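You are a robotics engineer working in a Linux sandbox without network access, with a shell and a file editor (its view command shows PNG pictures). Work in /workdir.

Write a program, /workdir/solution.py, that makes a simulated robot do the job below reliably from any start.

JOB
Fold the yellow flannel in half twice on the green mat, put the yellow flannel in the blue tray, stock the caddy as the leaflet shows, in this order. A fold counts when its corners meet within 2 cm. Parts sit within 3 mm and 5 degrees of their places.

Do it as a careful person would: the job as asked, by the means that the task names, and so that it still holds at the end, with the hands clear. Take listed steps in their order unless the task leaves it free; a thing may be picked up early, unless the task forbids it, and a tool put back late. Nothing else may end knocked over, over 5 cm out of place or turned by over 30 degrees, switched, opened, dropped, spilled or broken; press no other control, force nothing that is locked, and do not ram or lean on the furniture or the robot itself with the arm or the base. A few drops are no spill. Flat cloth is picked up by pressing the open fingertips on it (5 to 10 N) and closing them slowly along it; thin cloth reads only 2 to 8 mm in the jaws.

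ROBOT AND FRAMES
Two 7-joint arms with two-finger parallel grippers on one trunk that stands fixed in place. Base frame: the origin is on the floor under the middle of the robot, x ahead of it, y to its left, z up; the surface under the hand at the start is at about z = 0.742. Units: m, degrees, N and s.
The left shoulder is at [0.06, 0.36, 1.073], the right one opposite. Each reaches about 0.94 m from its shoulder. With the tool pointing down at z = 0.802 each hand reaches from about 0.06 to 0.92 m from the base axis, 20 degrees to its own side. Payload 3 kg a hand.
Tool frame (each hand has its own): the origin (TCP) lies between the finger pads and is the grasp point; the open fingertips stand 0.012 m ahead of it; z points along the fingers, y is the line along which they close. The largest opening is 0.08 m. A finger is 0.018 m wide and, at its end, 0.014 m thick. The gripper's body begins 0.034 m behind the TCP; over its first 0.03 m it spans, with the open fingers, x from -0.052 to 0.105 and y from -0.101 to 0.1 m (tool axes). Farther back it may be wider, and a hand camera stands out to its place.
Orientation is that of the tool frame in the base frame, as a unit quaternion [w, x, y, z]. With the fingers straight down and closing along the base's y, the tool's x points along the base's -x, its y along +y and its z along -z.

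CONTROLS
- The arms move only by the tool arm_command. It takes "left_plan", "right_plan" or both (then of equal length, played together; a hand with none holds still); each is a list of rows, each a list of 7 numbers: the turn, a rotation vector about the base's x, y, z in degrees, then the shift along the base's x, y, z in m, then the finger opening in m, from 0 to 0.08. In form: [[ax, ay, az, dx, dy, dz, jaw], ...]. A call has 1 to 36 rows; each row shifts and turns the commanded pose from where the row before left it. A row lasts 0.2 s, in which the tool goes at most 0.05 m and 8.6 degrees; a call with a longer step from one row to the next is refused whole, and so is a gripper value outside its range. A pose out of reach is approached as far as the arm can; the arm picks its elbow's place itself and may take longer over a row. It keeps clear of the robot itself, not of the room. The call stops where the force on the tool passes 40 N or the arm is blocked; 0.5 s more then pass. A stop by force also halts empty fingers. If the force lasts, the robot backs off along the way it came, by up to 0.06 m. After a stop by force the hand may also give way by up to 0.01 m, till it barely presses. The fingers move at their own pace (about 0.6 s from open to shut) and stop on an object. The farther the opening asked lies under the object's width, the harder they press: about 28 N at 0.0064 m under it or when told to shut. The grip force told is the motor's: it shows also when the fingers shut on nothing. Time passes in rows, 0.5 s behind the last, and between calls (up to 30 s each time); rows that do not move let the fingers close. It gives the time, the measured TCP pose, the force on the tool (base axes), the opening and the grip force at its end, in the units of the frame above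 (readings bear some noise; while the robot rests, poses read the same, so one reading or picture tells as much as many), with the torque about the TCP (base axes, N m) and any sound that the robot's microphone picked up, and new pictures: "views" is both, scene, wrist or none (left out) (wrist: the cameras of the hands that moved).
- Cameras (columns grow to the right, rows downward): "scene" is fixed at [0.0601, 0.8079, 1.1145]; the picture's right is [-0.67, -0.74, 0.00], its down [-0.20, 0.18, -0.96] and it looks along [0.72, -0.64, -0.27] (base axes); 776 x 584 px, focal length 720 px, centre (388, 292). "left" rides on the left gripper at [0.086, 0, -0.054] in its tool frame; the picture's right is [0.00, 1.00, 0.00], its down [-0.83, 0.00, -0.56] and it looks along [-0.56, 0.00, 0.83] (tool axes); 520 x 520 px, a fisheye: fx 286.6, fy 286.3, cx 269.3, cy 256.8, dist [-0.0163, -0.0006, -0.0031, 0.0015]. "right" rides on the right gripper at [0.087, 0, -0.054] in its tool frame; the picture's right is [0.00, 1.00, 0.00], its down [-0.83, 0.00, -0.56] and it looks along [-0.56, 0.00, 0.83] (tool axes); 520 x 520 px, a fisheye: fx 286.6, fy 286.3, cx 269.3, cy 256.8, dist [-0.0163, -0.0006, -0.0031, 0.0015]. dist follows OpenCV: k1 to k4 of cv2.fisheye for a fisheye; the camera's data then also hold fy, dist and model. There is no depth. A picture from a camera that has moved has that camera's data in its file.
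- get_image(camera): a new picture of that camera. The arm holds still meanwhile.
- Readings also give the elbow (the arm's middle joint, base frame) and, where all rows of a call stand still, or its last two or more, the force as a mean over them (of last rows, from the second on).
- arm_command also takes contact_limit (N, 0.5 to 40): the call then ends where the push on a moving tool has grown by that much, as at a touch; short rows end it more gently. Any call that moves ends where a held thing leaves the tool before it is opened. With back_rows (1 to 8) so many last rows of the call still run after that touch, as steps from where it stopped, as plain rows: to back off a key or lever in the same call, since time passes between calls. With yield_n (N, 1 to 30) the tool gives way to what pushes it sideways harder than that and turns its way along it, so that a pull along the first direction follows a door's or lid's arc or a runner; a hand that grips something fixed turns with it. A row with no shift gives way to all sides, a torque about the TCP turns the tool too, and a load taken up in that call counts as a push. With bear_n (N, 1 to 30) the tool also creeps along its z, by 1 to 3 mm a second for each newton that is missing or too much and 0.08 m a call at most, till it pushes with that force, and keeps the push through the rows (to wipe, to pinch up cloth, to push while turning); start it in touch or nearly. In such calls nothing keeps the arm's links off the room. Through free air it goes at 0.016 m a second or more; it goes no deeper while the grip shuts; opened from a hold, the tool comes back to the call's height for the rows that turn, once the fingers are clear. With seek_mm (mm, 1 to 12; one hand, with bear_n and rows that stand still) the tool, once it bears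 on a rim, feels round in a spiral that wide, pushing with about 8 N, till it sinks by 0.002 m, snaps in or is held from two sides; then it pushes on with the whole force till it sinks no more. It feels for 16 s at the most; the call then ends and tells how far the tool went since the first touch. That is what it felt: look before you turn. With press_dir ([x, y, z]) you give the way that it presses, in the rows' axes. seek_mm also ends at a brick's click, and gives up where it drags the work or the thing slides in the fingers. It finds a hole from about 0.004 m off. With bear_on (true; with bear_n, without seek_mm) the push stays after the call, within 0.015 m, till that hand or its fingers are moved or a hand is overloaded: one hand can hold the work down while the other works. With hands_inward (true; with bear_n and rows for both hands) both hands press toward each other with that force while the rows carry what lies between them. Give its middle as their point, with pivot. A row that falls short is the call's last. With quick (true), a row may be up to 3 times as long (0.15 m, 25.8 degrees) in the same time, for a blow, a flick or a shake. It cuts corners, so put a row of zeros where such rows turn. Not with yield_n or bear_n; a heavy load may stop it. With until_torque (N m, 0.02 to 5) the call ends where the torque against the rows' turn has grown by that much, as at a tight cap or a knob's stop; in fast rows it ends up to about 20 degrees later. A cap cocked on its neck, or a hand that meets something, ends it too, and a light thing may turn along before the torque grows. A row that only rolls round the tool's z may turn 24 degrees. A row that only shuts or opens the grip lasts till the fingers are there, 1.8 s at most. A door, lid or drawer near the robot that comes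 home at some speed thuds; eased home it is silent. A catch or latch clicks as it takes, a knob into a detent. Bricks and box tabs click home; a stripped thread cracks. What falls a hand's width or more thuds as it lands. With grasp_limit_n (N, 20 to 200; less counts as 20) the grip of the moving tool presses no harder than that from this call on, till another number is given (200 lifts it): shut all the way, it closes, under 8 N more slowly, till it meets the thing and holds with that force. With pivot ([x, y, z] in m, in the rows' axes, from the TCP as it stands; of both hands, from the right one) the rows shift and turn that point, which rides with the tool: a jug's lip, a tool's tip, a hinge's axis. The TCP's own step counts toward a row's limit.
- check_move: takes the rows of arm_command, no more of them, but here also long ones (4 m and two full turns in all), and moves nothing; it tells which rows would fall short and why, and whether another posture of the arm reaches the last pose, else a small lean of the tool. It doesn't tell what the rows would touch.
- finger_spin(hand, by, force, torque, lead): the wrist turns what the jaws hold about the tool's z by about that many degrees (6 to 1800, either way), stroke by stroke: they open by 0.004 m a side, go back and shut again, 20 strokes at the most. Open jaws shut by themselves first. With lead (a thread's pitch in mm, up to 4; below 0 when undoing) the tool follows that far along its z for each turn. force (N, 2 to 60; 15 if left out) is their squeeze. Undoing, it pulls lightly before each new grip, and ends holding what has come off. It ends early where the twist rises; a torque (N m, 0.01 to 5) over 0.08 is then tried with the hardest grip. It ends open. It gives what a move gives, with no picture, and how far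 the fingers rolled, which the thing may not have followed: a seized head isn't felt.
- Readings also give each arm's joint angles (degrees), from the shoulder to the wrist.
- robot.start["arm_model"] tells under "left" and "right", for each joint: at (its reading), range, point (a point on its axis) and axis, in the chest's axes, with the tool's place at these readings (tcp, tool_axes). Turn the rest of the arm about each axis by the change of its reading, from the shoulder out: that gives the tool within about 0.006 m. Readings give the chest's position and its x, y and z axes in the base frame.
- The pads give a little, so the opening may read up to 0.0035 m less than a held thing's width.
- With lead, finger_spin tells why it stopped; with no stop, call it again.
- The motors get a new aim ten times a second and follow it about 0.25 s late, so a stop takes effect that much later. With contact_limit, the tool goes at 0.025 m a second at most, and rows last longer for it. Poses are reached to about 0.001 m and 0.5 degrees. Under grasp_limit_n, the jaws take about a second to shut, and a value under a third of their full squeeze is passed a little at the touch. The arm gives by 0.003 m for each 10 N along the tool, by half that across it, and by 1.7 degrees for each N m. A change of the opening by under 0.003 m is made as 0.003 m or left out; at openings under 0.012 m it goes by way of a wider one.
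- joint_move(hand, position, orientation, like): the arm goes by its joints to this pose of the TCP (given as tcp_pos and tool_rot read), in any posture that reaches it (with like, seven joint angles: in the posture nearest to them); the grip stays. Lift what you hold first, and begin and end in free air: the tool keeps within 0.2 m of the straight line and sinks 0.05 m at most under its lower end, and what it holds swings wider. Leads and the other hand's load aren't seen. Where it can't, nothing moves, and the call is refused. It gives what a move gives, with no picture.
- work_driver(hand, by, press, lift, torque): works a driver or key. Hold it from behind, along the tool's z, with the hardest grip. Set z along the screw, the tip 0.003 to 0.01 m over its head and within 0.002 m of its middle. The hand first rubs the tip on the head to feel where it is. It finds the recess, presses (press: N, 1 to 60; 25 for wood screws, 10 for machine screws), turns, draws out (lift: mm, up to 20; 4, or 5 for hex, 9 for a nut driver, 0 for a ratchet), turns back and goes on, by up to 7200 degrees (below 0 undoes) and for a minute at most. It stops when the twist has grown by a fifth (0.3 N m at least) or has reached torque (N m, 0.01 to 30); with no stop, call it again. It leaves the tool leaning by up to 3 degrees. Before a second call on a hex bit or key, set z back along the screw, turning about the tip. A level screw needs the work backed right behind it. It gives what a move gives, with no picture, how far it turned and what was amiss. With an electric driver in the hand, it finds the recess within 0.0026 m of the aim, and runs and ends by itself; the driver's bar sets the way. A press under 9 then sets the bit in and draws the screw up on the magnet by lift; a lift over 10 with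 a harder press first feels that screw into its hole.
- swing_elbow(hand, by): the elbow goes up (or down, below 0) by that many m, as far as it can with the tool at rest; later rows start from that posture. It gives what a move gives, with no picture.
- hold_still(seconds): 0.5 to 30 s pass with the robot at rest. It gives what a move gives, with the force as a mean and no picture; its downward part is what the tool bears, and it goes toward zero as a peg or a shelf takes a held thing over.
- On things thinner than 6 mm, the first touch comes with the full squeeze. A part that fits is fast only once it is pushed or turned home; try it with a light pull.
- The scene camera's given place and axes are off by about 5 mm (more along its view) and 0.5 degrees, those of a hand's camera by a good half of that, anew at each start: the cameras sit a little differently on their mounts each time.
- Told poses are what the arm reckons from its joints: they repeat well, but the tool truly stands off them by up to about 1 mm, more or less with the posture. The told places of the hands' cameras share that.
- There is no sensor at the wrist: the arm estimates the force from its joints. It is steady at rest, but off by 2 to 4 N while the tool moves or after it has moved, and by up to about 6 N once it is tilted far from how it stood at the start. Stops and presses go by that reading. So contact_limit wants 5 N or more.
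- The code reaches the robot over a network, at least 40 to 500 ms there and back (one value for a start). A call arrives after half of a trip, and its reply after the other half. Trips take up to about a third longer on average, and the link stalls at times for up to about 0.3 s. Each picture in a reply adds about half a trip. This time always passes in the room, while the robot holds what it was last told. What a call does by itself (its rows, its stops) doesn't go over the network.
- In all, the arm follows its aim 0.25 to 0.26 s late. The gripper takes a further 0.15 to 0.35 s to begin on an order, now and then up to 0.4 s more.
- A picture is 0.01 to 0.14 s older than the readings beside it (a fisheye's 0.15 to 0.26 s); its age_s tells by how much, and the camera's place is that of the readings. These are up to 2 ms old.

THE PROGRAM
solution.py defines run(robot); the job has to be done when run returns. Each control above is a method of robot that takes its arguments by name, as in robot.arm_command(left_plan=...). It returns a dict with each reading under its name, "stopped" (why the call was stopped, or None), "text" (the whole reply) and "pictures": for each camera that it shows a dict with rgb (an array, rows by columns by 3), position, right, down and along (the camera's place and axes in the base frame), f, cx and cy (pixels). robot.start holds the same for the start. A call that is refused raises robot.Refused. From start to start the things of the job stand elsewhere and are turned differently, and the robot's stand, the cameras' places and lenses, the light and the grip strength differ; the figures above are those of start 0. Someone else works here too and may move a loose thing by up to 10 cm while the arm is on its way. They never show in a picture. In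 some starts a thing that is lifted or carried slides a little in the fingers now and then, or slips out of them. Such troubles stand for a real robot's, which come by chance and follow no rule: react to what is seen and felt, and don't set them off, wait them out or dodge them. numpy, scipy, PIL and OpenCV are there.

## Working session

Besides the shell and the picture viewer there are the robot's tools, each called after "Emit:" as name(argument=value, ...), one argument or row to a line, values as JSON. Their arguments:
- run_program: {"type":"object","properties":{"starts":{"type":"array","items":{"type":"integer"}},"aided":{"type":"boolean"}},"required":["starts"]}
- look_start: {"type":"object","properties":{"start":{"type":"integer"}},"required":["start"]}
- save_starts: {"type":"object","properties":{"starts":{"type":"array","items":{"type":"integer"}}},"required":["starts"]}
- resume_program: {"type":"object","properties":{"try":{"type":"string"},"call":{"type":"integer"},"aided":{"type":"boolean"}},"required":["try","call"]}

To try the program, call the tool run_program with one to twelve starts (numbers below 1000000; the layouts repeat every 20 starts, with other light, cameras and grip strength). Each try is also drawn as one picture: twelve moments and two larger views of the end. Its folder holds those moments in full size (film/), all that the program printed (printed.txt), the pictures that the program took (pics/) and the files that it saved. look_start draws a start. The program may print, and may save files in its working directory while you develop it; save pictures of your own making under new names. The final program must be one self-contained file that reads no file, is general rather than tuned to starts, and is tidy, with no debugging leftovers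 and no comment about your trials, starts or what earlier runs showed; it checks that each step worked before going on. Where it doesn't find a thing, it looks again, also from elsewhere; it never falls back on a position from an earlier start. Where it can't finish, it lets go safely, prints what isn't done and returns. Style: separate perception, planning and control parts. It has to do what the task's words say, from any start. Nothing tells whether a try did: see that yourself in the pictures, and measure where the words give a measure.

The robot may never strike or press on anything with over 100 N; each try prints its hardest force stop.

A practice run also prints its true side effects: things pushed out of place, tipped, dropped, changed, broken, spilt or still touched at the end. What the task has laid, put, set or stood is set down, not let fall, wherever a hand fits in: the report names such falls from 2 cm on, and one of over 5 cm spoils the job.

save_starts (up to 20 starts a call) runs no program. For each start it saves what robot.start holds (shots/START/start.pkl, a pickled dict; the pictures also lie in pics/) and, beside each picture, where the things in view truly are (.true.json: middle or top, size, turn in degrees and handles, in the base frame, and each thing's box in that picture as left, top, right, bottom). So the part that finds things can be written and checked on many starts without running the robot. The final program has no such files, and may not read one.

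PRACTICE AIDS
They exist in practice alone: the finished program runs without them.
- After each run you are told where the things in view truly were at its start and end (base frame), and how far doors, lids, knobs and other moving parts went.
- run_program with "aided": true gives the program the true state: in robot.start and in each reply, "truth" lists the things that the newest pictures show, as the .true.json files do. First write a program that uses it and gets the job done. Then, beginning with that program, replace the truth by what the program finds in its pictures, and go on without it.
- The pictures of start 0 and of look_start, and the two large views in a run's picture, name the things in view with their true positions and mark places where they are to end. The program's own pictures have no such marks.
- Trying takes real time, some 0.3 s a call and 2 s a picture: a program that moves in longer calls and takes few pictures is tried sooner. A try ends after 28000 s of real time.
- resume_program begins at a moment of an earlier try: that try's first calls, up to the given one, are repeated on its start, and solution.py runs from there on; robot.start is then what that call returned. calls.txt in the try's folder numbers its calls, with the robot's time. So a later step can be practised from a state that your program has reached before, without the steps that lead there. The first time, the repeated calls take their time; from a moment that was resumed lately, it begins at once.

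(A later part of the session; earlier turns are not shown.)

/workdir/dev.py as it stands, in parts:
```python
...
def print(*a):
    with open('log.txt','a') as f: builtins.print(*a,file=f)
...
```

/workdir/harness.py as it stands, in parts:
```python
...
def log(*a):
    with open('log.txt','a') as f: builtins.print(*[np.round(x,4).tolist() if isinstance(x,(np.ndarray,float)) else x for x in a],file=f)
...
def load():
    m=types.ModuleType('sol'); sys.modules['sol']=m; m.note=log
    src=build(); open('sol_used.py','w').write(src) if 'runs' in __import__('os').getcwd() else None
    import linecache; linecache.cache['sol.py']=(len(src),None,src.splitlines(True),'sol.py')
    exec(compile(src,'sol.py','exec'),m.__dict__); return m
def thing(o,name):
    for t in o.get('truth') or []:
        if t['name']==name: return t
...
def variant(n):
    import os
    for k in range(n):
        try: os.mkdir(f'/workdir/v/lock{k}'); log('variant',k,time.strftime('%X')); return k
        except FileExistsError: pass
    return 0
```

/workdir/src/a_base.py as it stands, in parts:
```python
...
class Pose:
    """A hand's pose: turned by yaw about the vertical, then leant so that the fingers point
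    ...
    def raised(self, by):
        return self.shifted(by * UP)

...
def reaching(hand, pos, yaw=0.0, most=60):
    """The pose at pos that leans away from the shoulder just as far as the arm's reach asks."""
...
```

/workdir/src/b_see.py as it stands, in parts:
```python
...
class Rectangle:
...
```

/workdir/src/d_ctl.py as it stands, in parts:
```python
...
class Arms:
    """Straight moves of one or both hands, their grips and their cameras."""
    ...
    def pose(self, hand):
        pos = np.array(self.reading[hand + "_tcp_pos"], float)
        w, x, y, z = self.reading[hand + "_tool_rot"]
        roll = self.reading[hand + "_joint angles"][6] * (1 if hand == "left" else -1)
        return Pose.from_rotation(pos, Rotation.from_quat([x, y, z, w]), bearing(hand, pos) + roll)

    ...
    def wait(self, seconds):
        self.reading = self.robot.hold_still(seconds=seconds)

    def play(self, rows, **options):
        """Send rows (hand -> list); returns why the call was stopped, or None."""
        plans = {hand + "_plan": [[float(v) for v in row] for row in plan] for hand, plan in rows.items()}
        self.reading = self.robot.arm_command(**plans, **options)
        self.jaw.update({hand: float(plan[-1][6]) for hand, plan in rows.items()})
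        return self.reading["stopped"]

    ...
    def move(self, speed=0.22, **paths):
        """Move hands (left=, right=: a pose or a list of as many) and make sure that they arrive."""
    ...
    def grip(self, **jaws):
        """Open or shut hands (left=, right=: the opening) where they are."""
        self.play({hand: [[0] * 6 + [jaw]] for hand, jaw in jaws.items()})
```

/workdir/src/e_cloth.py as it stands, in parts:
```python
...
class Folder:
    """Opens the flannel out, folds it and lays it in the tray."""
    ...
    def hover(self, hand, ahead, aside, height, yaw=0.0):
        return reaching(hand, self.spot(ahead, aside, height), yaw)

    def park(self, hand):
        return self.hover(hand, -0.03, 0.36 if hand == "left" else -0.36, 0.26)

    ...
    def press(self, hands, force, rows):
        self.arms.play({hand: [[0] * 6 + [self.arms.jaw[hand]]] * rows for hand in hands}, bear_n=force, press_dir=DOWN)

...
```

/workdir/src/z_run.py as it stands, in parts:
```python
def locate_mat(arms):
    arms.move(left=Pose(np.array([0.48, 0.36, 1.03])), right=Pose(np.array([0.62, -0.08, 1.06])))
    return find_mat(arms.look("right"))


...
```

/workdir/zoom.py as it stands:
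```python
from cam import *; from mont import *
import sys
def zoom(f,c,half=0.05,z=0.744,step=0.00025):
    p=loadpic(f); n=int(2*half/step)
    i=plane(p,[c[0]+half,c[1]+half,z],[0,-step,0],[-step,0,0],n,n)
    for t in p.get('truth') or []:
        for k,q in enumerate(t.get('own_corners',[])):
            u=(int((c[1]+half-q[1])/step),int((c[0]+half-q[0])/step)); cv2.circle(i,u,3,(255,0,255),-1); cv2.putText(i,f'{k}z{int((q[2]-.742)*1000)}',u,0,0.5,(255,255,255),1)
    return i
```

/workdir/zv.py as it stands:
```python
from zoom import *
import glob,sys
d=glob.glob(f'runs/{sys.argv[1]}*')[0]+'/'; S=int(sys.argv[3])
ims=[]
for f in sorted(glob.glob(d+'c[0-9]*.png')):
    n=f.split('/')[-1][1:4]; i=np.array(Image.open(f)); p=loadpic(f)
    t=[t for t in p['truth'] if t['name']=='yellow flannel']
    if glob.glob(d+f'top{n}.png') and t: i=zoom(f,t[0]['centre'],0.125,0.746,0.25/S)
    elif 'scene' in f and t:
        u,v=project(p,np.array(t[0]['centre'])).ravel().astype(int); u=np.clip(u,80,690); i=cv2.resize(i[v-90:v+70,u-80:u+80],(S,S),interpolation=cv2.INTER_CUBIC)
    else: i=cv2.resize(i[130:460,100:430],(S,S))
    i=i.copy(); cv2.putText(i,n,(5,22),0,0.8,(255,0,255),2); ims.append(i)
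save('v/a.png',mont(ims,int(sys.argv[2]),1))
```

```bash
cd /workdir; cat src/d_ctl.py src/e_cloth.py src/z_run.py
```

```text
# ======================================================================================
# Control: moving the hands
# ======================================================================================

class Arms:
    """Straight moves of one or both hands, their grips and their cameras."""

    ROWS, MOST_TURN = 36, 8.0

    def __init__(self, robot):
        self.robot = robot
        self.reading = robot.start
        self.jaw = {hand: 0.0 if self.reading[hand + "_gripper_force"] > 8 else JAW_MAX for hand in HANDS}

    def pose(self, hand):
        pos = np.array(self.reading[hand + "_tcp_pos"], float)
        w, x, y, z = self.reading[hand + "_tool_rot"]
        roll = self.reading[hand + "_joint angles"][6] * (1 if hand == "left" else -1)
        return Pose.from_rotation(pos, Rotation.from_quat([x, y, z, w]), bearing(hand, pos) + roll)

    def width(self, hand):
        return float(self.reading[hand + "_gripper_width"])

    def force(self, hand):
        return np.array(self.reading.get(hand + "_mean force", self.reading[hand + "_ft_force"]), float)

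    def torque(self, hand):
        return np.array(self.reading[hand + "_torque"], float)

    def look(self, camera):
        return View(self.robot.get_image(camera=camera)["pictures"][camera])

    def wait(self, seconds):
        self.reading = self.robot.hold_still(seconds=seconds)

    def play(self, rows, **options):
        """Send rows (hand -> list); returns why the call was stopped, or None."""
        plans = {hand + "_plan": [[float(v) for v in row] for row in plan] for hand, plan in rows.items()}
        self.reading = self.robot.arm_command(**plans, **options)
        self.jaw.update({hand: float(plan[-1][6]) for hand, plan in rows.items()})
        return self.reading["stopped"]

    def rows_along(self, paths, speed):
        """Rows that take the hands through their waypoints in step, at this speed in m/s."""
        now = {hand: self.pose(hand) for hand in paths}
        rows = {hand: [] for hand in paths}
        for goals in zip(*paths.values()):
            legs = {hand: (now[hand], goal) for hand, goal in zip(paths, goals)}
            count = max(max(np.linalg.norm(b.pos - a.pos) / (0.2 * speed),
                            np.hypot(b.yaw - a.yaw, 1.2 * np.linalg.norm(b.lean - a.lean)) / self.MOST_TURN)
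                        for a, b in legs.values())
            count = max(1, int(np.ceil(count)))
            for hand, (a, b) in legs.items():
                poses = [a.blend(b, k / count) for k in range(count + 1)]
                rows[hand] += [[*(q.rotation * p.rotation.inv()).as_rotvec(degrees=True), *(q.pos - p.pos), self.jaw[hand]]
                               for p, q in zip(poses, poses[1:])]
                now[hand] = b
        return rows

    def move(self, speed=0.22, **paths):
        """Move hands (left=, right=: a pose or a list of as many) and make sure that they arrive."""
        paths = {hand: path if isinstance(path, list) else [path] for hand, path in paths.items()}
        rows = self.rows_along(paths, speed)
        for first in range(0, len(next(iter(rows.values()))), self.ROWS):
            stopped = self.play({hand: plan[first:first + self.ROWS] for hand, plan in rows.items()})
            if stopped:
                raise Trouble(stopped)
        for hand, path in paths.items():
            if np.linalg.norm(self.pose(hand).pos - path[-1].pos) > 0.012:
                raise Trouble(f"the {hand} hand fell short of {np.round(path[-1].pos, 3)}")

    def grip(self, **jaws):
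        """Open or shut hands (left=, right=: the opening) where they are."""
        self.play({hand: [[0] * 6 + [jaw]] for hand, jaw in jaws.items()})


# ======================================================================================
# Planning: grips on the flannel
# ======================================================================================

PINCH_JAW, PINCH_FORCE = 0.042, 9.0
CLOTH_WIDTH = 0.0008        # shut jaws that read more than this hold cloth
EDGE_INSET, SIDE_INSET = 0.011, 0.02    # where the outer fingertip stands from a corner's two edges
DOWN = [0.0, 0.0, -1.0]


@dataclass(frozen=True, eq=False)
class Pinch:
    """Open fingertips set on the cloth at pose; while they close, the hand shifts by drift."""
    pose: Pose
    jaw: float = PINCH_JAW
    drift: np.ndarray = field(default_factory=lambda: np.zeros(2))


def pinch_pose(hand, spot, yaw, layers=1, least_tilt=0):
    """The pose with both fingertips on the cloth at spot, tipped about their line if reach asks for it."""
    for tilt in range(least_tilt, 29, 2):
        sin, cos = np.sin(np.radians(tilt)), np.cos(np.radians(tilt))
        ahead = TIP_AHEAD * sin - (FINGER_HALF_WIDTH - 0.003) * cos * min(tilt / 6, 1)
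        height = TIP_AHEAD * cos + (FINGER_HALF_WIDTH - 0.003) * sin
        pose = Pose(at(spot - ahead * heading(yaw), MAT_Z + 0.002 * layers + height), yaw, tilt * heading(yaw))
        if stretch(hand, pose) < EASY_STRETCH + 0.005:
            return pose
    return None


def edge_pinch(hand, tip, along, inward, jaw=PINCH_JAW):
    """The pinch at a corner that raises a ridge along one of its edges; the inner finger stands still."""
    yaw = (-90 if hand == "left" else 90) + wrap(angle_of(along) - (-90 if hand == "left" else 90))
    pose = pinch_pose(hand, tip + SIDE_INSET * along + (EDGE_INSET + jaw / 2) * inward, yaw)
    return None if pose is None else Pinch(pose, jaw, jaw / 2 * inward)


def plan_pinch(hand, flannel, target, yaws, jaw=PINCH_JAW, margin=0.008):
    """The pinch nearest to target that has both fingertips on the cloth; earlier yaws are preferred."""
    offsets = 0.002 * np.moveaxis(np.mgrid[-35:36, -35:36], 0, -1).reshape(-1, 2)
    spots, best = target + offsets, None
    for rank, yaw in enumerate(yaws):
        span = (jaw / 2 + 0.004) * left_of(heading(yaw))
        room = np.min([flannel.inside_by(spots + share * span) for share in (-1, 0, 1)], axis=0)
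        cost = np.linalg.norm(offsets, axis=1) + 10 * np.maximum(margin - room, 0) + 0.001 * rank
        index = np.argmin(cost)
        pose = pinch_pose(hand, spots[index], yaw)
        if pose is not None and (best is None or cost[index] < best[0]):
            best = cost[index], pose
    if best is None:
        raise Trouble(f"the flannel is out of the {hand} hand's reach")
    return best[1]


def yaws_about(yaw, spread=45):
    return [yaw + turn for turn in sorted(range(-spread, spread + 1, 15), key=abs)]


# ======================================================================================
# Control: the flannel
# ======================================================================================

class Folder:
    """Opens the flannel out, folds it and lays it in the tray."""

    def __init__(self, arms, mat):
        self.arms, self.mat = arms, mat
        self.near = mat.middle[0] - mat.size[0] / 2     # x of the mat's edge on the robot's side
        self.lane = mat.middle[1] - 0.025               # y along which the flannel is laid

    def spot(self, ahead, aside, height):
        return np.array([self.near + ahead, self.lane + aside, MAT_Z + height])

    def hover(self, hand, ahead, aside, height, yaw=0.0):
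        return reaching(hand, self.spot(ahead, aside, height), yaw)

    def park(self, hand):
        return self.hover(hand, -0.03, 0.36 if hand == "left" else -0.36, 0.26)

    def see(self, hand):
        return Flannel(self.arms.look(hand), self.mat.middle)

    def holds(self, hand):
        return self.arms.jaw[hand] == 0 and self.arms.width(hand) > CLOTH_WIDTH

    def pinch(self, pinches, force=PINCH_FORCE, thick=0.003):
        """Press the open fingertips on the cloth, close them slowly, ease off; returns the hands that failed."""
        arms = self.arms
        arms.jaw.update({hand: p.jaw for hand, p in pinches.items()})
        arms.move(**{hand: [p.pose.raised(0.07), p.pose.raised(thick + 0.01), p.pose.raised(thick)]
                     for hand, p in pinches.items()})
        self.press(pinches, force, 6)
        self.level(pinches, force)
        for _ in range(3):
            rows = {}
            for hand, p in pinches.items():
                gap = max(arms.width(hand), 0.0)
                rows[hand] = [[0, 0, 0, *(p.drift * gap / p.jaw / 7), 1e-4, width]
                              for width in [*np.linspace(gap, min(gap, 0.011), 6)[1:], 0, 0]]
            if not arms.play(rows, bear_n=force, press_dir=DOWN):
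                break
            arms.jaw.update({hand: max(arms.width(hand), 0.0) for hand in pinches})
            self.press(pinches, force, 4)
        arms.play({hand: [[0, 0, 0, 0, 0, 0.001, 0]] * 4 + [[0, 0, 0, 0, 0, 0.003, 0]] * 3 for hand in pinches})
        return [hand for hand in pinches if not self.holds(hand)]

    def press(self, hands, force, rows):
        self.arms.play({hand: [[0] * 6 + [self.arms.jaw[hand]]] * rows for hand in hands}, bear_n=force, press_dir=DOWN)

    def level(self, pinches, force):
        """Roll the pressing hands until both fingertips bear a share of the load."""
        for _ in range(3):
            turns = {}
            for hand, p in pinches.items():
                axis = at(heading(p.pose.yaw), 0)
                share = self.arms.torque(hand) @ axis / (force * (p.jaw / 2 + 0.007))
                turns[hand] = 1.2 * np.sign(share) * axis * (abs(share) > 0.7)
                note("share", hand, share)
            if not any(turn.any() for turn in turns.values()):
                return
            self.arms.play({hand: [[*turn / 2, 0, 0, 0, pinches[hand].jaw]] * 2 + [[0] * 6 + [pinches[hand].jaw]] * 3
                            for hand, turn in turns.items()}, bear_n=force, press_dir=DOWN)

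    def unpinch(self, pinches, force=5.0):
        """Undo pinches with the fingertips bearing lightly, so that their ridges are smoothed out."""
        self.press(pinches, force, 5)
        self.arms.play({hand: [[0, 0, 0, *(-p.drift / 8), 1e-4, width] for width in np.linspace(0, p.jaw, 9)[1:]]
                        + [[0, 0, 0, 0, 0, 1e-4, p.jaw]] for hand, p in pinches.items()}, bear_n=force, press_dir=DOWN)
        self.arms.move(speed=0.12, **{hand: self.arms.pose(hand).raised(0.06) for hand in pinches})

    def let_go(self, *hands, rise=0.07):
        self.arms.grip(**dict.fromkeys(hands, PINCH_JAW))
        self.arms.move(speed=0.12, **{hand: self.arms.pose(hand).raised(rise) for hand in hands})

    def take(self, hand, lookout, choose, yaws, thick=0.003):
        """Look from lookout, pinch the place that choose picks on the flannel; tries again after a miss."""
        for attempt in range(4):
            self.arms.jaw[hand] = JAW_MAX
            self.arms.move(**{hand: lookout})
            flannel = self.see(hand)
            jaw = PINCH_JAW + 0.006 * attempt
            pose = plan_pinch(hand, flannel, choose(flannel), yaws, jaw, 0.008 + 0.002 * attempt)
            if not self.pinch({hand: pose}, jaw, PINCH_FORCE + min(attempt, 1), thick):
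                return pose
            self.let_go(hand)
        raise Trouble(f"the {hand} hand gets no hold of the flannel")

    def trail_out(self):
        """Let the flannel hang from the right hand and draw it out over the mat: it ends in a corner."""
        arms = self.arms
        yaw = bearing("right", self.spot(0.13, 0, 0))
        arms.move(speed=0.2, right=[arms.pose("right").raised(0.1), self.hover("right", 0.13, 0.10, 0.47, yaw)])
        arms.wait(0.8)
        arms.move(speed=0.15, right=[self.hover("right", 0.13, aside, height, yaw)
                                     for aside, height in ((-0.08, 0.29), (-0.26, 0.13), (-0.31, 0.12))])

    def both(self, ahead, height, left, right):
        return dict(left=self.hover("left", ahead, left, height), right=self.hover("right", ahead, right, height))

    def carry(self, stations, left, right, speed=0.13):
        """Move both hands, at these sideways places, through (ahead, height) stations."""
        steps = [self.both(ahead, height, left, right) for ahead, height in stations]
        self.arms.move(speed=speed, **{hand: [step[hand] for step in steps] for hand in HANDS})

    def open_out(self):
        arms = self.arms
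        arms.move(left=self.park("left"))
        self.take("right", self.hover("right", 0.13, 0, 0.26), lambda f: f.farthest(unit([-0.3, -1])),
                  yaws_about(15), thick=0.01)
        self.trail_out()
        pose = self.take("left", self.hover("left", 0.17, 0.04, 0.22), lambda f: f.farthest([0, 1]), yaws_about(-30, 30),
                         thick=0.005)
        span = np.linalg.norm(pose.pos - arms.pose("right").pos) - 0.005
        note("span", span)
        left, right = 0.16, 0.16 - span
        self.carry([(0.08, 0.15), (0.05, 0.29)], left, right, 0.18)
        arms.wait(0.8)
        self.carry([(0.17, 0.15), (0.25, 0.07), (0.27, 0.06)], left, right)
        self.let_go("right")
        held = arms.pose("left").pos[:2]
        self.take("right", self.hover("right", 0.09, -0.1, 0.22), lambda f: f.farthest([-1, 0]), yaws_about(-45, 15))
        arms.move(**{hand: arms.pose(hand).raised(0.06) for hand in HANDS})
        self.carry([(0.1, 0.2), (0.05, 0.345)], 0.125, -0.125, 0.18)
        arms.wait(0.8)
        self.arms.look("scene")
        self.carry([(0.17, 0.17), (0.27, 0.06), (0.28, 0.03)], 0.125, -0.125)
        self.let_go(*HANDS)
        arms.jaw["right"] = JAW_MAX
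        arms.move(left=[arms.pose("left").raised(0.06), self.park("left")],
                  right=[arms.pose("right").raised(0.06), self.hover("right", 0.11, 0, 0.26)])
        return self.see("right")


def locate_mat(arms):
    arms.move(left=Pose(np.array([0.48, 0.36, 1.03])), right=Pose(np.array([0.62, -0.08, 1.06])))
    return find_mat(arms.look("right"))


def run(robot):
    arms = Arms(robot)
    mat = locate_mat(arms)
    note("mat", mat.middle, mat.size, mat.yaw)
    flannel = Folder(arms, mat).open_out()
    print("edges", len(flannel.free_edges()), round(flannel.area / 0.09, 2))
```

```bash
cd /workdir; cat solution.py; cat harness.py; cat two.sh lg.sh; ls runs | tail -50
```

```text
import sys; sys.path.insert(0,'/workdir')
import harness, numpy as np, time
from harness import log
from dataclasses import replace
def f(m,p):
    V=harness.variant(3); m.EASY_STRETCH=0.708
    A=m.Arms(p); mat=m.Rectangle(np.array([0.758,-0.12]),np.array([0.41,0.42]),0); F=m.Folder(A,mat)
    def corners(): return np.array(harness.thing(p.last,'yellow flannel')['own_corners'])
    j=0.042; P={}
    for h,x,y,yaw,T in(('left',0.610,-0.301,-12,24),('right',0.730,-0.298,180,14)):
        inward=m.heading(90+m.wrap(yaw,180))
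        pose=m.pinch_pose(h,np.array([x,y])+(j/2-0.004)*inward,yaw,1,T); log(h,m.stretch(h,pose),pose.lean)
        P[h]=m.Pinch(replace(pose,lean=pose.lean+2*inward),j,j/2*inward)
    A.move(right=[A.pose('right').raised(0.03),P['right'].pose.raised(0.12)])
    A.move(left=[P['left'].pose.shifted([-0.03,0.25,0.12]),P['left'].pose.raised(0.1)])
    log('failed',F.pinch(P,thick=0.006))
    A.play({h:[[0]*7]*3 for h in m.HANDS},grasp_limit_n=40)
    A.look('right'); A.look('left')
    span=np.linalg.norm(A.pose('left').pos-A.pose('right').pos)+0.003; c=(A.pose('left').pos+A.pose('right').pos)/2
    def B(x,y,h,a):
        d=m.heading(a); k=-a/90; TL=25-10*k; TR=14+k
        return {'left':m.Pose(m.at(np.array([x,y])-d*span/2,0.742+h),a-12*(1-k),TL*d),'right':m.Pose(m.at(np.array([x,y])+d*span/2,0.742+h),180+a,-TR*d)}
    def go(*st,speed=0.13):
        b=[B(*x) for x in st]; A.move(speed=speed,**{h:[x[h] for x in b] for h in m.HANDS})
    y0=-0.08
    go((c[0],c[1]+0.01,0.05,0),speed=0.06)
    go((c[0],c[1]+0.04,0.12,-5),(0.65,-0.15,0.24,-20),(0.60,y0,0.33,-50),(0.51,y0,0.33,-90),speed=0.17); A.wait(0.6); A.look('scene')
    go((0.51,y0,0.24,-90),(0.58,y0,0.22,-90),(0.68,y0,0.17,-90),(0.77,y0,0.10,-90),(0.77,y0,0.105,-90)); A.look('scene'); A.look('left'); A.look('right')
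    c=corners(); free=c[c[:,2]<0.76].mean(0); log('free',free)
def run(robot): harness.run(robot,f)
"""Development wrapper: logs every call and keeps the flannel's views."""
import glob, time, builtins, traceback, numpy as np, cv2, types, sys, pickle, json
from PIL import Image
def log(*a):
    with open('log.txt','a') as f: builtins.print(*[np.round(x,4).tolist() if isinstance(x,(np.ndarray,float)) else x for x in a],file=f)
def build():
    return ''.join(open(f).read() for f in sorted(glob.glob('/workdir/src/*.py')))
def load():
    m=types.ModuleType('sol'); sys.modules['sol']=m; m.note=log
    src=build(); open('sol_used.py','w').write(src) if 'runs' in __import__('os').getcwd() else None
    import linecache; linecache.cache['sol.py']=(len(src),None,src.splitlines(True),'sol.py')
    exec(compile(src,'sol.py','exec'),m.__dict__); return m
def thing(o,name):
    for t in o.get('truth') or []:
        if t['name']==name: return t
class Proxy:
    def __init__(s,r): s._r=r; s.start=r.start; s.Refused=r.Refused; s.n=0; s.last=r.start; s.read=r.start; s.pic=None
    def __getattr__(s,name):
        def f(**kw):
            t=time.time(); s.n+=1
            fr=[x.name for x in traceback.extract_stack() if x.filename=='sol.py' and x.name not in('play','run','<lambda>')]
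            try: o=getattr(s._r,name)(**kw)
            except Exception as e: log(f'[{s.n}] {name} REFUSED',e,kw); raise
            s.last=o
            if 'left_tcp_pos' in o: s.read=o
            ex={k:v for k,v in kw.items() if not k.endswith('_plan')}
            for c,p in o.get('pictures',{}).items():
                Image.fromarray(p['rgb']).save(f'c{s.n:03d}_{c}.png')
                json.dump({**{k:(v.tolist() if hasattr(v,'tolist') else v) for k,v in p.items() if k!='rgb'},'truth':o.get('truth'),'pose':{k:v for k,v in getattr(s,'read',{}).items() if k.startswith(c+'_')}},open(f'c{s.n:03d}_{c}.json','w'))
            fl=thing(o,'yellow flannel') if name=='get_image' else None
            log(f"[{s.n}] {'>'.join(fr[-3:])} t={o.get('clock','')} r={time.time()-t:.0f}",ex or '',('STOP '+o['stopped'][:90]) if o.get('stopped') else '',
                *[f"{h[0]}:{o[h+'_tcp_pos']} F{o[h+'_ft_force']} w{o[h+'_gripper_width']} g{o[h+'_gripper_force']}" for h in('left','right') if h+'_plan' in kw and h+'_tcp_pos' in o],
                *( [fl['own_corners'],fl['lies_open']] if fl else []),*[v for k,v in o.items() if 'sound' in k or 'heard' in k])
            return o
        return f
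def draw(m,f,truth,label):
    i=np.clip(f.plan.image,0,255).astype(np.uint8).copy(); P=lambda p: tuple(int(round(v)) for v in ((np.array(p[:2])-f.plan.low)/f.plan.step)[::-1])
    for p in f.outline[::3]: cv2.circle(i,P(p),0,(0,0,255),-1)
    for c in f.corners(): cv2.circle(i,P(c.tip),5,(255,255,255) if c.square else (0,0,0),1)
    for a,b in f.free_edges(): cv2.line(i,P(a.tip),P(b.tip),(0,255,255),1)
    i=i[::-1,::-1].copy(); H,W=i.shape[:2]
    if truth:
        for k,c in enumerate(truth['own_corners']):
            q=P(c); q=(W-1-q[0],H-1-q[1]); cv2.circle(i,q,3,(255,0,255),-1); cv2.putText(i,f'{k}z{int((c[2]-0.742)*1000)}',q,0,0.6,(255,255,255),1)
    return i[90:-70,90:-70]
def setup(robot):
    m=load(); p=Proxy(robot); init=m.Flannel.__init__
    def wrapped(self,*a,**k):
        init(self,*a,**k); Image.fromarray(draw(m,self,thing(p.last,'yellow flannel'),'')).save(f'top{p.n:03d}.png')
    m.Flannel.__init__=wrapped
    return m,p
def run(robot,f=None):
    m,p=setup(robot)
    try: (f or (lambda m,p:m.run(p)))(m,p)
    except Exception as e:
        log(traceback.format_exc()); print('EXC',repr(e)[:200],'at call',p.n)
def variant(n):
    import os
    for k in range(n):
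        try: os.mkdir(f'/workdir/v/lock{k}'); log('variant',k,time.strftime('%X')); return k
        except FileExistsError: pass
    return 0
#!/bin/bash
# two.sh cols size runs...
cd /workdir; c=$1; s=$2; shift 2; k=0
for r in "$@"; do echo "== $r"; ./lg.sh $r 200 | grep -E "look|failed|STOP|Trace|Error|Trouble|^[a-r]" ; python zv.py $r $c $s; cp v/a.png v/p$k.png; k=$((k+1)); done
python - $k <<'P'
import sys
from PIL import Image
I=[Image.open(f'v/p{k}.png') for k in range(int(sys.argv[1]))]
c=Image.new('RGB',(max(i.width for i in I),sum(i.height for i in I))); y=0
for i in I: c.paste(i,(0,y)); y+=i.height
c.save('v/a.png')
P
#!/bin/bash
cut -c1-${2:-250} /workdir/runs/$1*/log.txt | sed -E "s/, 'press_dir.*\]\}/}/; s/ r=[0-9]+//; s/\{'camera': (.*)\}/\1/; s/, /,/g"
005_start16
005_start4
005_start8
005_start9
006_start16
007_start16
008_start16
009_start1
009_start10
009_start16
009_start19
009_start2
009_start4
009_start6
009_start9
010_start1
011_start1
012_start16
013_start16
014_start16
015_start16
016_start16
017_start16
018_start16
019_start16
020_start16
021_start16
022_start16
023_start16
024_start16
025_start16
026_start16
027_start16
028_start16
029_start16
030_start16
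031_start16
032_start16
033_start16
034_start16
035_start16
036_start16
037_start16
038_start16
039_start16
040_start16
041_start16
042_start16
043_start16
044_start16
```

```bash
cd /workdir; ./lg.sh 044 230 | tail -22; tail -12 runs/044*/calls.txt | cut -c1-200; cat zv.py
```

```text
[3] pinch>move t=208.6   l:[0.614,-0.2845,0.7627] F[-2.0,-1.0,1.4] w0.0421 g0.1 r:[0.7267,-0.2804,0.7631] F[-0.5,0.9,0.6] w0.0421 g0.1
[4] pinch>press t=210.4 {'bear_n': 9.0}  l:[0.6144,-0.2854,0.7575] F[-4.0,2.3,7.9] w0.0421 g0.2 r:[0.7269,-0.2805,0.7576] F[-4.8,0.0,9.1] w0.0421 g0.0
share left 1.7934
share right -0.119
[5] pinch>level t=212.0 {'bear_n': 9.0}  l:[0.6142,-0.2864,0.7578] F[-6.7,6.2,9.8] w0.0411 g0.0 r:[0.7269,-0.2805,0.7576] F[-5.0,-0.1,9.3] w0.0421 g0.1
share left 0.4052
share right -0.0397
[6] pinch t=214.5 {'bear_n': 9.0}  l:[0.6176,-0.2687,0.7576] F[-2.0,-6.4,8.3] w0.0036 g21.2 r:[0.7288,-0.263,0.758] F[-0.7,-7.7,8.6] w0.0091 g31.6
[7] pinch t=217.1   l:[0.6186,-0.2644,0.7652] F[-1.6,-0.3,0.4] w0.0036 g21.0 r:[0.727,-0.2601,0.7658] F[-0.3,1.3,-0.9] w0.0047 g34.0
failed []
[8]  t=218.4 {'grasp_limit_n': 40}  l:[0.6185,-0.2644,0.7652] F[-1.7,-0.3,0.4] w0.0036 g21.5 r:[0.727,-0.26,0.7658] F[-0.4,1.5,-1.0] w0.0047 g34.0
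[9] look t= 'right'  [[0.589,0.016,0.744],[0.603,-0.273,0.752],[0.603,-0.273,0.749],[0.59,0.013,0.743]] 0.45
[10] look t= 'left'  [[0.589,0.016,0.744],[0.603,-0.273,0.752],[0.603,-0.273,0.749],[0.59,0.013,0.743]] 0.45
[11] move t=220.4   l:[0.6167,-0.2524,0.7916] F[-0.8,-1.3,0.9] w0.0036 g20.6 r:[0.7277,-0.2523,0.7921] F[-3.1,1.6,-1.3] w0.0047 g34.0
[12] move t=224.7   l:[0.5098,-0.0251,1.0725] F[0.3,-2.8,-0.2] w0.0034 g20.9 r:[0.5098,-0.1354,1.0719] F[0.4,4.7,-0.9] w0.0044 g33.9
[13] wait t=225.8 {'seconds': 0.6} 
[14] look t= 'scene'  [[0.496,0.01,0.777],[0.498,-0.009,1.064],[0.498,-0.009,1.06],[0.483,-0.009,0.774]] 0.05
[15] move t=230.5   l:[0.7699,-0.024,0.8471] F[0.1,-0.9,-0.6] w0.0034 g21.6 r:[0.7695,-0.1344,0.8466] F[1.7,3.0,-0.4] w0.0044 g33.9
[16] look t= 'scene'  [[0.521,0.016,0.741],[0.759,-0.007,0.839],[0.759,-0.006,0.835],[0.514,-0.006,0.747]] 0.42
[17] look t= 'left'  [[0.521,0.016,0.741],[0.759,-0.007,0.839],[0.759,-0.006,0.835],[0.514,-0.006,0.747]] 0.41
[18] look t= 'right'  [[0.521,0.016,0.741],[0.759,-0.007,0.839],[0.759,-0.006,0.835],[0.514,-0.006,0.747]] 0.41
free [0.5175,0.005,0.744]
101 217.1 s arm_command
102 218.4 s arm_command
103 218.5 s get_image
104 218.8 s get_image
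105 220.4 s arm_command
106 224.7 s arm_command
107 225.8 s hold_still
108 226.0 s get_image
109 230.5 s arm_command
110 230.6 s get_image
111 231.0 s get_image
112 231.3 s get_image
from zoom import *
import glob,sys
d=glob.glob(f'runs/{sys.argv[1]}*')[0]+'/'; S=int(sys.argv[3])
ims=[]
for f in sorted(glob.glob(d+'c[0-9]*.png')):
    n=f.split('/')[-1][1:4]; i=np.array(Image.open(f)); p=loadpic(f)
    t=[t for t in p['truth'] if t['name']=='yellow flannel']
    if glob.glob(d+f'top{n}.png') and t: i=zoom(f,t[0]['centre'],0.125,0.746,0.25/S)
    elif 'scene' in f and t:
        u,v=project(p,np.array(t[0]['centre'])).ravel().astype(int); u=np.clip(u,80,690); i=cv2.resize(i[v-90:v+70,u-80:u+80],(S,S),interpolation=cv2.INTER_CUBIC)
    else: i=cv2.resize(i[130:460,100:430],(S,S))
    i=i.copy(); cv2.putText(i,n,(5,22),0,0.8,(255,0,255),2); ims.append(i)
save('v/a.png',mont(ims,int(sys.argv[2]),1))
```

```bash
cd /workdir; rm -rf v/lock*; cat > solution.py <<'E'
import sys; sys.path.insert(0,'/workdir')
import harness, numpy as np, time
from harness import log
from dataclasses import replace
def f(m,p):
    V=harness.variant(2); m.EASY_STRETCH=0.708
    A=m.Arms(p); mat=m.Rectangle(np.array([0.758,-0.12]),np.array([0.41,0.42]),0); F=m.Folder(A,mat)
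    def corners(): return np.array(harness.thing(p.last,'yellow flannel')['own_corners'])
    span=0.110; y0=-0.08
    def B(x,h,T=15,fw=0):
        return {'left':m.Pose(np.array([x,y0+span/2,0.742+h]),-90,np.array([fw,-T])),'right':m.Pose(np.array([x,y0-span/2,0.742+h]),90,np.array([fw,T]))}
    def go(*st,speed=0.1):
        b=[B(*x) for x in st]; A.move(speed=speed,**{h:[x[h] for x in b] for h in m.HANDS})
    def look():
        A.jaw['right']=0.08
        A.move(left=[A.pose('left').raised(0.05),F.park('left')],right=[A.pose('right').raised(0.05),F.hover('right',0.03,0.05,0.2)]); F.see('right')
    if V==0:
        go((0.815,0.11,15,15)); A.look('left'); c=corners(); free=c[c[:,2]<0.76].mean(0); log('free',free)
        x=free[0]
        go((x+0.22,0.115),(x+0.16,0.125),(x+0.09,0.11),(x+0.04,0.07),(x+0.004,0.035,8),(x+0.004,0.022,8)); A.look('left'); A.look('scene')
        F.press(m.HANDS,4,5)
        A.play({h:[[0,0,0,0.021/8,0,1e-4,w] for w in np.linspace(0,0.042,9)[1:]]+[[0,0,0,0,0,1e-4,0.042]] for h in m.HANDS},bear_n=4,press_dir=m.DOWN)
        A.look('left')
        A.move(speed=0.1,**{h:A.pose(h).raised(0.05) for h in m.HANDS}); look()
    else:
        go((0.735,0.115),(0.68,0.12),(0.62,0.115),(0.57,0.085),(0.535,0.05),(0.52,0.025,8)); A.look('scene'); A.look('left')
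        A.grip(left=0.04,right=0.04); A.wait(0.5); A.move(speed=0.1,**{h:A.pose(h).raised(0.05) for h in m.HANDS}); A.look('scene'); look()
def run(robot): harness.run(robot,f)
E
```

```text
(no output)
```

Emit:
resume_program(
  try="044_start16",
  call=109,
  aided=true,
)

```text
start 16: the program ran to its end; ended at 248 s after 11 calls; force stops 0; side effects: none; picture: runs/045_start16/film.png
truly, at the start (base frame, m): yellow flannel middle [0.71, -0.179, 0.763], its own corners [[0.667, -0.08, 0.743], [0.755, -0.17, 0.743], [0.656, -0.277, 0.743], [0.766, -0.172, 0.773]], 20% lying open; green mat top [0.758, -0.12, 0.742], turned -90.0 degrees; tray top [0.728, -0.46, 0.744], turned -90.0 degrees; polishing caddy middle [0.844, 0.282, 0.756], turned -105.0 degrees; polish bottle middle [0.718, 0.316, 0.783], turned -35.0 degrees; large felt bob middle [0.679, 0.244, 0.771], turned -51.0 degrees; small felt bob middle [0.682, 0.125, 0.773], turned 137.0 degrees; compound bar middle [0.593, 0.26, 0.767], turned -9.0 degrees; compound bar middle [0.585, 0.2, 0.767], turned 28.0 degrees; compound bar middle [0.796, 0.129, 0.767], turned -141.0 degrees; blue tray middle [0.728, -0.46, 0.755], turned -90.0 degrees
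truly, at the end (base frame, m): yellow flannel middle [0.65, -0.07, 0.747], its own corners [[0.576, 0.013, 0.747], [0.583, -0.005, 0.748], [0.584, 0.001, 0.746], [0.573, -0.01, 0.752]], 26% lying open; green mat top [0.758, -0.12, 0.742], turned -90.0 degrees; tray top [0.728, -0.46, 0.744], turned -90.0 degrees; polishing caddy middle [0.844, 0.282, 0.756], turned -105.0 degrees; polish bottle middle [0.718, 0.316, 0.783], turned -35.0 degrees; large felt bob middle [0.679, 0.244, 0.771], turned -51.0 degrees; small felt bob middle [0.682, 0.125, 0.773], turned 137.0 degrees; compound bar middle [0.593, 0.26, 0.767], turned -9.0 degrees; compound bar middle [0.585, 0.2, 0.767], turned 28.0 degrees; compound bar middle [0.796, 0.129, 0.767], turned -141.0 degrees; blue tray middle [0.728, -0.46, 0.755], turned -90.0 degrees
```

Emit:
resume_program(
  try="044_start16",
  call=109,
  aided=true,
)

```text
start 16: the program ran to its end; ended at 244 s after 9 calls; force stops 0; side effects: none; picture: runs/046_start16/film.png
truly, at the start (base frame, m): yellow flannel middle [0.71, -0.179, 0.763], its own corners [[0.667, -0.08, 0.743], [0.755, -0.17, 0.743], [0.656, -0.277, 0.743], [0.766, -0.172, 0.773]], 20% lying open; green mat top [0.758, -0.12, 0.742], turned -90.0 degrees; tray top [0.728, -0.46, 0.744], turned -90.0 degrees; polishing caddy middle [0.844, 0.282, 0.756], turned -105.0 degrees; polish bottle middle [0.718, 0.316, 0.783], turned -35.0 degrees; large felt bob middle [0.679, 0.244, 0.771], turned -51.0 degrees; small felt bob middle [0.682, 0.125, 0.773], turned 137.0 degrees; compound bar middle [0.593, 0.26, 0.767], turned -9.0 degrees; compound bar middle [0.585, 0.2, 0.767], turned 28.0 degrees; compound bar middle [0.796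, 0.129, 0.767], turned -141.0 degrees; blue tray middle [0.728, -0.46, 0.755], turned -90.0 degrees
truly, at the end (base frame, m): yellow flannel middle [0.579, -0.068, 0.743], its own corners [[0.522, 0.016, 0.734], [0.52, -0.004, 0.712], [0.521, 0.0, 0.712], [0.517, -0.003, 0.725]], 25% lying open; green mat top [0.758, -0.12, 0.742], turned -90.0 degrees; tray top [0.728, -0.46, 0.744], turned -90.0 degrees; polishing caddy middle [0.844, 0.282, 0.756], turned -105.0 degrees; polish bottle middle [0.718, 0.316, 0.783], turned -35.0 degrees; large felt bob middle [0.679, 0.244, 0.771], turned -51.0 degrees; small felt bob middle [0.682, 0.125, 0.773], turned 137.0 degrees; compound bar middle [0.593, 0.26, 0.767], turned -9.0 degrees; compound bar middle [0.585, 0.2, 0.767], turned 28.0 degrees; compound bar middle [0.796, 0.129, 0.767], turned -141.0 degrees; blue tray middle [0.728, -0.46, 0.755], turned -90.0 degrees
```

```bash
cd /workdir; ./two.sh 5 300 045 046
```

```text
== 045
[2] look t= 'left'  [[0.577,0.013,0.747],[0.807,-0.008,0.841],[0.808,-0.007,0.837],[0.572,-0.01,0.756]] 0.41
free [0.5745,0.0015,0.7515]
[4] look t= 'left'  [[0.577,0.013,0.747],[0.57,-0.007,0.758],[0.57,-0.005,0.753],[0.571,-0.007,0.752]] 0.24
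[5] look t= 'scene'  [[0.577,0.013,0.747],[0.57,-0.007,0.758],[0.57,-0.005,0.753],[0.571,-0.007,0.752]] 0.24
[8] look t= 'left'  [[0.577,0.013,0.747],[0.588,-0.006,0.751],[0.585,0.001,0.746],[0.571,-0.008,0.745]] 0.26
[11] see>look t= 'right'  [[0.576,0.013,0.747],[0.583,-0.005,0.748],[0.584,0.001,0.746],[0.573,-0.01,0.752]] 0.26
== 046
[2] look t= 'scene'  [[0.521,0.016,0.741],[0.51,-0.007,0.761],[0.51,-0.006,0.757],[0.512,-0.007,0.746]] 0.25
[3] look t= 'left'  [[0.521,0.016,0.741],[0.51,-0.007,0.76],[0.51,-0.006,0.756],[0.512,-0.007,0.747]] 0.25
[7] look t= 'scene'  [[0.522,0.016,0.734],[0.52,-0.004,0.712],[0.521,0.0,0.712],[0.517,-0.003,0.725]] 0.25
[9] see>look t= 'right'  [[0.522,0.016,0.734],[0.52,-0.004,0.712],[0.521,0.0,0.712],[0.517,-0.003,0.725]] 0.25
```

View /workdir/v/a.png

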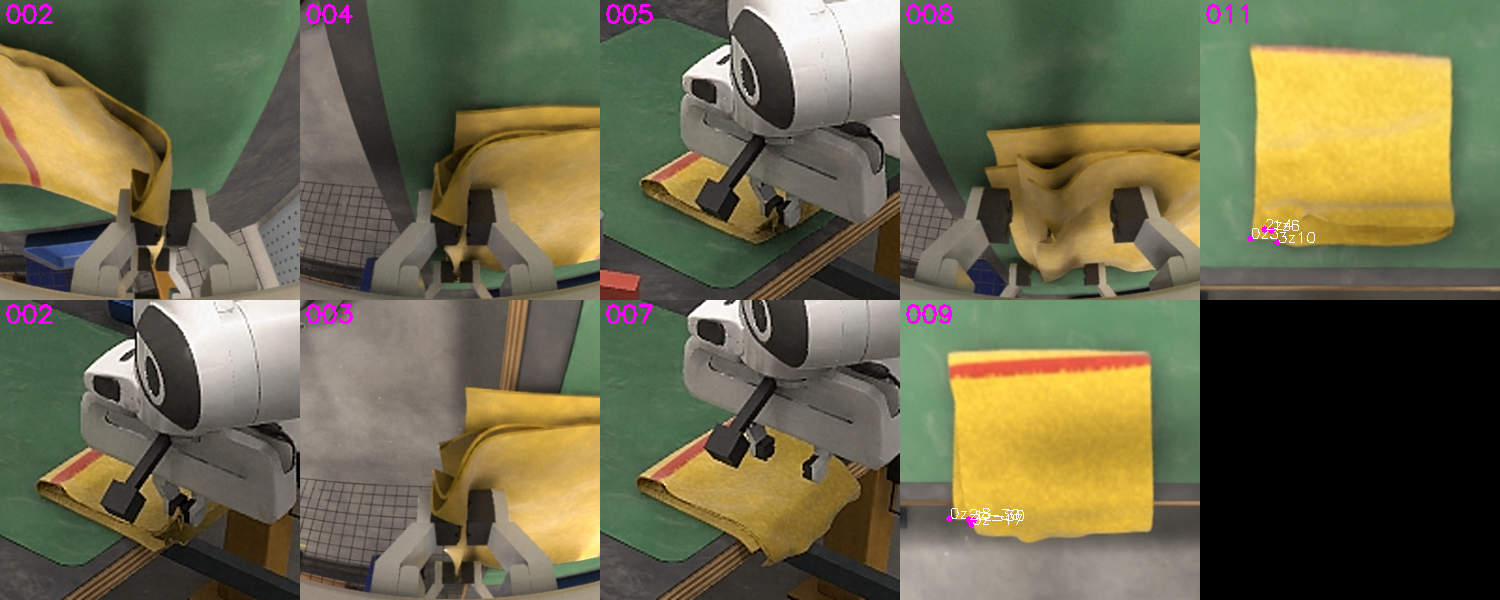

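```bash
cd /workdir; for d in runs/009_* runs/005_*; do echo $d $(stat -c %y $d/sol_used.py | cut -c12-19) $(stat -c %y $d/log.txt | cut -c12-19) $(grep -oE "t=[0-9.]+" $d/log.txt | tail -1); done; cat cam.py zoom.py mont.py | head -70
```

```text
runs/009_start1 21:34:44 21:48:06 t=124.7
runs/009_start10 21:35:31 21:44:07 t=87.4
runs/009_start16 21:34:43 21:46:53 t=118.3
runs/009_start19 21:34:44 21:46:20 t=106.3
runs/009_start2 21:35:32 21:47:00 t=115.8
runs/009_start4 21:34:45 21:47:26 t=118.3
runs/009_start6 21:34:44 21:40:56 t=57.2
runs/009_start9 21:34:40 21:46:49 t=117.0
runs/005_start0 20:50:50 t=46.5
runs/005_start1 20:53:24 t=56.0
runs/005_start16 20:50:34 t=47.4
runs/005_start4 20:51:38 t=56.7
runs/005_start8 20:50:29 t=42.2
runs/005_start9 20:50:29 t=45.2
import numpy as np, json, cv2, glob
from PIL import Image
def loadpic(f):
    f=f[:-4] if f.endswith('.png') else f
    p=json.load(open(f+'.json')); p['rgb']=np.array(Image.open(f+'.png').convert('RGB')); return p
def project(p,X):
    M=np.array([p['right'],p['down'],p['along']],float)
    c=(np.asarray(X,float)-np.array(p['position']))@M.T
    if 'dist' in p:
        r=np.hypot(c[...,0],c[...,1]); th=np.arctan2(r,c[...,2]); k=p['dist']; t2=th*th
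        d=th*(1+t2*(k[0]+t2*(k[1]+t2*(k[2]+t2*k[3]))))/np.maximum(r,1e-9)
        return np.stack([p['cx']+p['f']*d*c[...,0],p['cy']+p['fy']*d*c[...,1]],-1)
    return np.stack([p['cx']+p['f']*c[...,0]/c[...,2],p['cy']+p['f']*c[...,1]/c[...,2]],-1)
def plane(p,o,u,v,nu,nv):
    X=np.array(o)+np.arange(nu)[None,:,None]*np.array(u)+np.arange(nv)[:,None,None]*np.array(v)
    m=project(p,X).astype(np.float32)
    return cv2.remap(p['rgb'],m[...,0],m[...,1],cv2.INTER_CUBIC)
def grid(i,step,c=(255,0,0)):
    i=i.copy(); j=i.copy()
    j[::step]=c; j[:,::step]=c
    return cv2.addWeighted(i,0.7,j,0.3,0)
from cam import *; from mont import *
import sys
def zoom(f,c,half=0.05,z=0.744,step=0.00025):
    p=loadpic(f); n=int(2*half/step)
    i=plane(p,[c[0]+half,c[1]+half,z],[0,-step,0],[-step,0,0],n,n)
    for t in p.get('truth') or []:
        for k,q in enumerate(t.get('own_corners',[])):
            u=(int((c[1]+half-q[1])/step),int((c[0]+half-q[0])/step)); cv2.circle(i,u,3,(255,0,255),-1); cv2.putText(i,f'{k}z{int((q[2]-.742)*1000)}',u,0,0.5,(255,255,255),1)
    return i
import sys, pickle, numpy as np, cv2
from PIL import Image
def mont(ims, cols, scale=1.0):
    ims=[cv2.resize(i,None,fx=scale,fy=scale,interpolation=cv2.INTER_AREA if scale<1 else cv2.INTER_CUBIC) for i in ims]
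    h=max(i.shape[0] for i in ims); w=max(i.shape[1] for i in ims)
    rows=(len(ims)+cols-1)//cols
    o=np.zeros((rows*h,cols*w,3),np.uint8)
    for k,i in enumerate(ims):
        if i.ndim==2: i=np.dstack([i]*3)
        o[(k//cols)*h:(k//cols)*h+i.shape[0],(k%cols)*w:(k%cols)*w+i.shape[1]]=i
    return o
def load(s): return pickle.load(open(f'/workdir/shots/{s}/start.pkl','rb'))
def save(n,a): Image.fromarray(a).save(n)
if __name__=='__main__':
    for g in range(0,20,6):
        ims=[]
        for s in range(g,min(20,g+6)):
            i=load(s)['pictures']['scene']['rgb'][130:].copy(); cv2.putText(i,str(s),(10,30),0,1,(255,0,0),2); ims.append(i)
        save(f'v/scene{g}.png',mont(ims,2))stat: cannot statx 'runs/005_start0/sol_used.py': No such file or directory
stat: cannot statx 'runs/005_start1/sol_used.py': No such file or directory
stat: cannot statx 'runs/005_start16/sol_used.py': No such file or directory
stat: cannot statx 'runs/005_start4/sol_used.py': No such file or directory
stat: cannot statx 'runs/005_start8/sol_used.py': No such file or directory
stat: cannot statx 'runs/005_start9/sol_used.py': No such file or directory
```

```bash
cd /workdir; python - <<'E'
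import json,numpy as np
for s in range(20):
    T={}
    for c in('scene','left','right'):
        for t in json.load(open(f'shots/{s}/pics/000_{c}.true.json'))['things']:
            T[(t['name'],tuple(t.get('centre',t.get('top'))))]=t
    T=list(T.values()); g=lambda n:[t for t in T if t['name']==n]
    m=g('green mat')[0]['top']; c=g('polishing caddy')[0]
    P=[t for t in T if t['name'] in('polish bottle','large felt bob','small felt bob','compound bar')]
    print(s,m[:2],'cad',c['centre'][:2],int(c['yaw']),' '.join(f"{t['name'][0].upper() if 'b' in t['name'] else ''}({t['centre'][0]:.2f},{t['centre'][1]:.2f})" for t in P))
E
```

```text
0 [0.758, -0.02] cad [0.847, 0.21] 90 P(0.67,0.30) L(0.57,0.48) S(0.70,0.45) C(0.61,0.24) C(0.63,0.39) C(0.75,0.36)
1 [0.758, -0.07] cad [0.856, 0.32] -123 P(0.58,0.30) L(0.61,0.37) S(0.71,0.34) C(0.68,0.43) C(0.58,0.44) C(0.61,0.19)
2 [0.758, -0.12] cad [0.839, 0.196] 87 P(0.73,0.33) L(0.71,0.17) S(0.73,0.26) C(0.58,0.16) C(0.67,0.45) C(0.62,0.24)
3 [0.758, -0.22] cad [0.876, 0.14] 16 P(0.80,-0.06) L(0.59,0.17) S(0.64,0.05) C(0.70,0.32) C(0.59,0.10) C(0.70,0.16)
4 [0.758, -0.07] cad [0.858, 0.25] 39 P(0.58,0.26) L(0.68,0.23) S(0.82,0.40) C(0.70,0.30) C(0.67,0.35) C(0.57,0.19)
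5 [0.758, -0.12] cad [0.815, 0.106] -121 P(0.67,0.19) L(0.68,0.30) S(0.57,0.40) C(0.73,0.40) C(0.57,0.25) C(0.60,0.14)
6 [0.758, 0.08] cad [0.863, 0.469] -61 P(0.67,0.35) L(0.67,0.49) S(0.65,0.57) C(0.67,0.41) C(0.58,0.38) C(0.59,0.45)
7 [0.808, -0.12] cad [0.823, 0.228] -77 P(0.63,0.39) L(0.65,0.15) S(0.94,0.24) C(0.71,0.23) C(0.80,0.44) C(0.62,0.23)
8 [0.758, -0.07] cad [0.823, 0.24] -69 P(0.66,0.38) L(0.57,0.22) S(0.58,0.37) C(0.90,0.42) C(0.69,0.27) C(0.66,0.20)
9 [0.758, -0.12] cad [0.865, 0.307] 137 P(0.70,0.15) L(0.64,0.37) S(0.59,0.27) C(0.63,0.19) C(0.69,0.27) C(0.57,0.18)
10 [0.758, -0.12] cad [0.81, 0.317] 110 P(0.77,0.16) L(0.64,0.41) S(0.67,0.21) C(0.56,0.29) C(0.67,0.32) C(0.70,0.15)
11 [0.758, -0.02] cad [0.85, 0.25] 141 P(0.80,0.46) L(0.69,0.42) S(0.75,0.42) C(0.59,0.37) C(0.59,0.44) C(0.61,0.29)
12 [0.758, 0.08] cad [0.882, 0.484] 73 P(0.74,0.31) L(0.66,0.41) S(0.74,0.46) C(0.59,0.48) C(0.65,0.54) C(0.66,0.34)
13 [0.758, 0.03] cad [0.877, 0.317] -168 P(0.68,0.30) L(0.79,0.48) S(0.63,0.59) C(0.63,0.47) C(0.69,0.47) C(0.62,0.32)
14 [0.758, -0.12] cad [0.826, 0.248] 9 P(0.68,0.22) L(0.59,0.29) S(0.67,0.39) C(0.66,0.29) C(0.67,0.14) C(0.61,0.10)
15 [0.758, -0.07] cad [0.813, 0.183] 38 P(0.63,0.37) L(0.73,0.49) S(0.59,0.23) C(0.65,0.17) C(0.81,0.33) C(0.74,0.37)
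16 [0.758, -0.12] cad [0.844, 0.282] -105 P(0.72,0.32) L(0.68,0.24) S(0.68,0.12) C(0.59,0.26) C(0.58,0.20) C(0.80,0.13)
17 [0.808, -0.02] cad [0.848, 0.315] -90 P(0.69,0.21) L(0.63,0.39) S(0.63,0.27) C(0.74,0.42) C(0.65,0.54) C(0.96,0.32)
18 [0.758, 0.03] cad [0.846, 0.4] -158 P(0.62,0.46) L(0.67,0.58) S(0.79,0.57) C(0.79,0.26) C(0.60,0.28) C(0.68,0.34)
19 [0.758, -0.02] cad [0.844, 0.327] 152 P(0.64,0.41) L(0.64,0.48) S(0.58,0.28) C(0.71,0.52) C(0.77,0.48) C(0.68,0.27)
```

```bash
cd /workdir; cat > solution.py <<'E'
import sys; sys.path.insert(0,'/workdir')
import harness, numpy as np, time
from harness import log
def f(m,p):
    A=m.Arms(p); A.look('scene')
    T=p.last['truth']; mat=m.locate_mat(A); log('mat',mat.middle,mat.size,mat.yaw)
    x,y=mat.middle
    def go(h,x,y,z,yaw):
        try: A.move(**{h:m.reaching(h,[x,y,z],yaw)}); A.wait(0.5); A.look(h)
        except m.Trouble as e: log('trouble',e)
    go('right',x-0.05,y-0.06,0.92,80); go('right',x-0.08,y+0.04,0.92,-70); go('right',x-0.14,y-0.12,0.86,0)
    A.move(right=m.Pose(np.array([0.52,-0.45,1.0])))
    go('left',0.62,y+0.08,1.05,0); go('left',x-0.05,y+0.10,0.92,-90); go('left',x-0.12,y+0.06,0.92,55); go('left',x-0.14,y+0.12,0.88,0)
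    go('left',0.60,y+0.40,1.06,0); go('left',0.64,y+0.42,0.96,0)
    c=harness.thing({'truth':T},'polishing caddy')['centre']
    go('left',c[0]-0.03,c[1],0.90,0); go('left',c[0]-0.03,c[1]-0.02,0.88,50)
    for t in T:
        if t['name'] in('polish bottle','large felt bob','small felt bob','compound bar'):
            go('left',t['centre'][0],t['centre'][1],0.86,0)
def run(robot): harness.run(robot,f)
E
```

```text
(no output)
```

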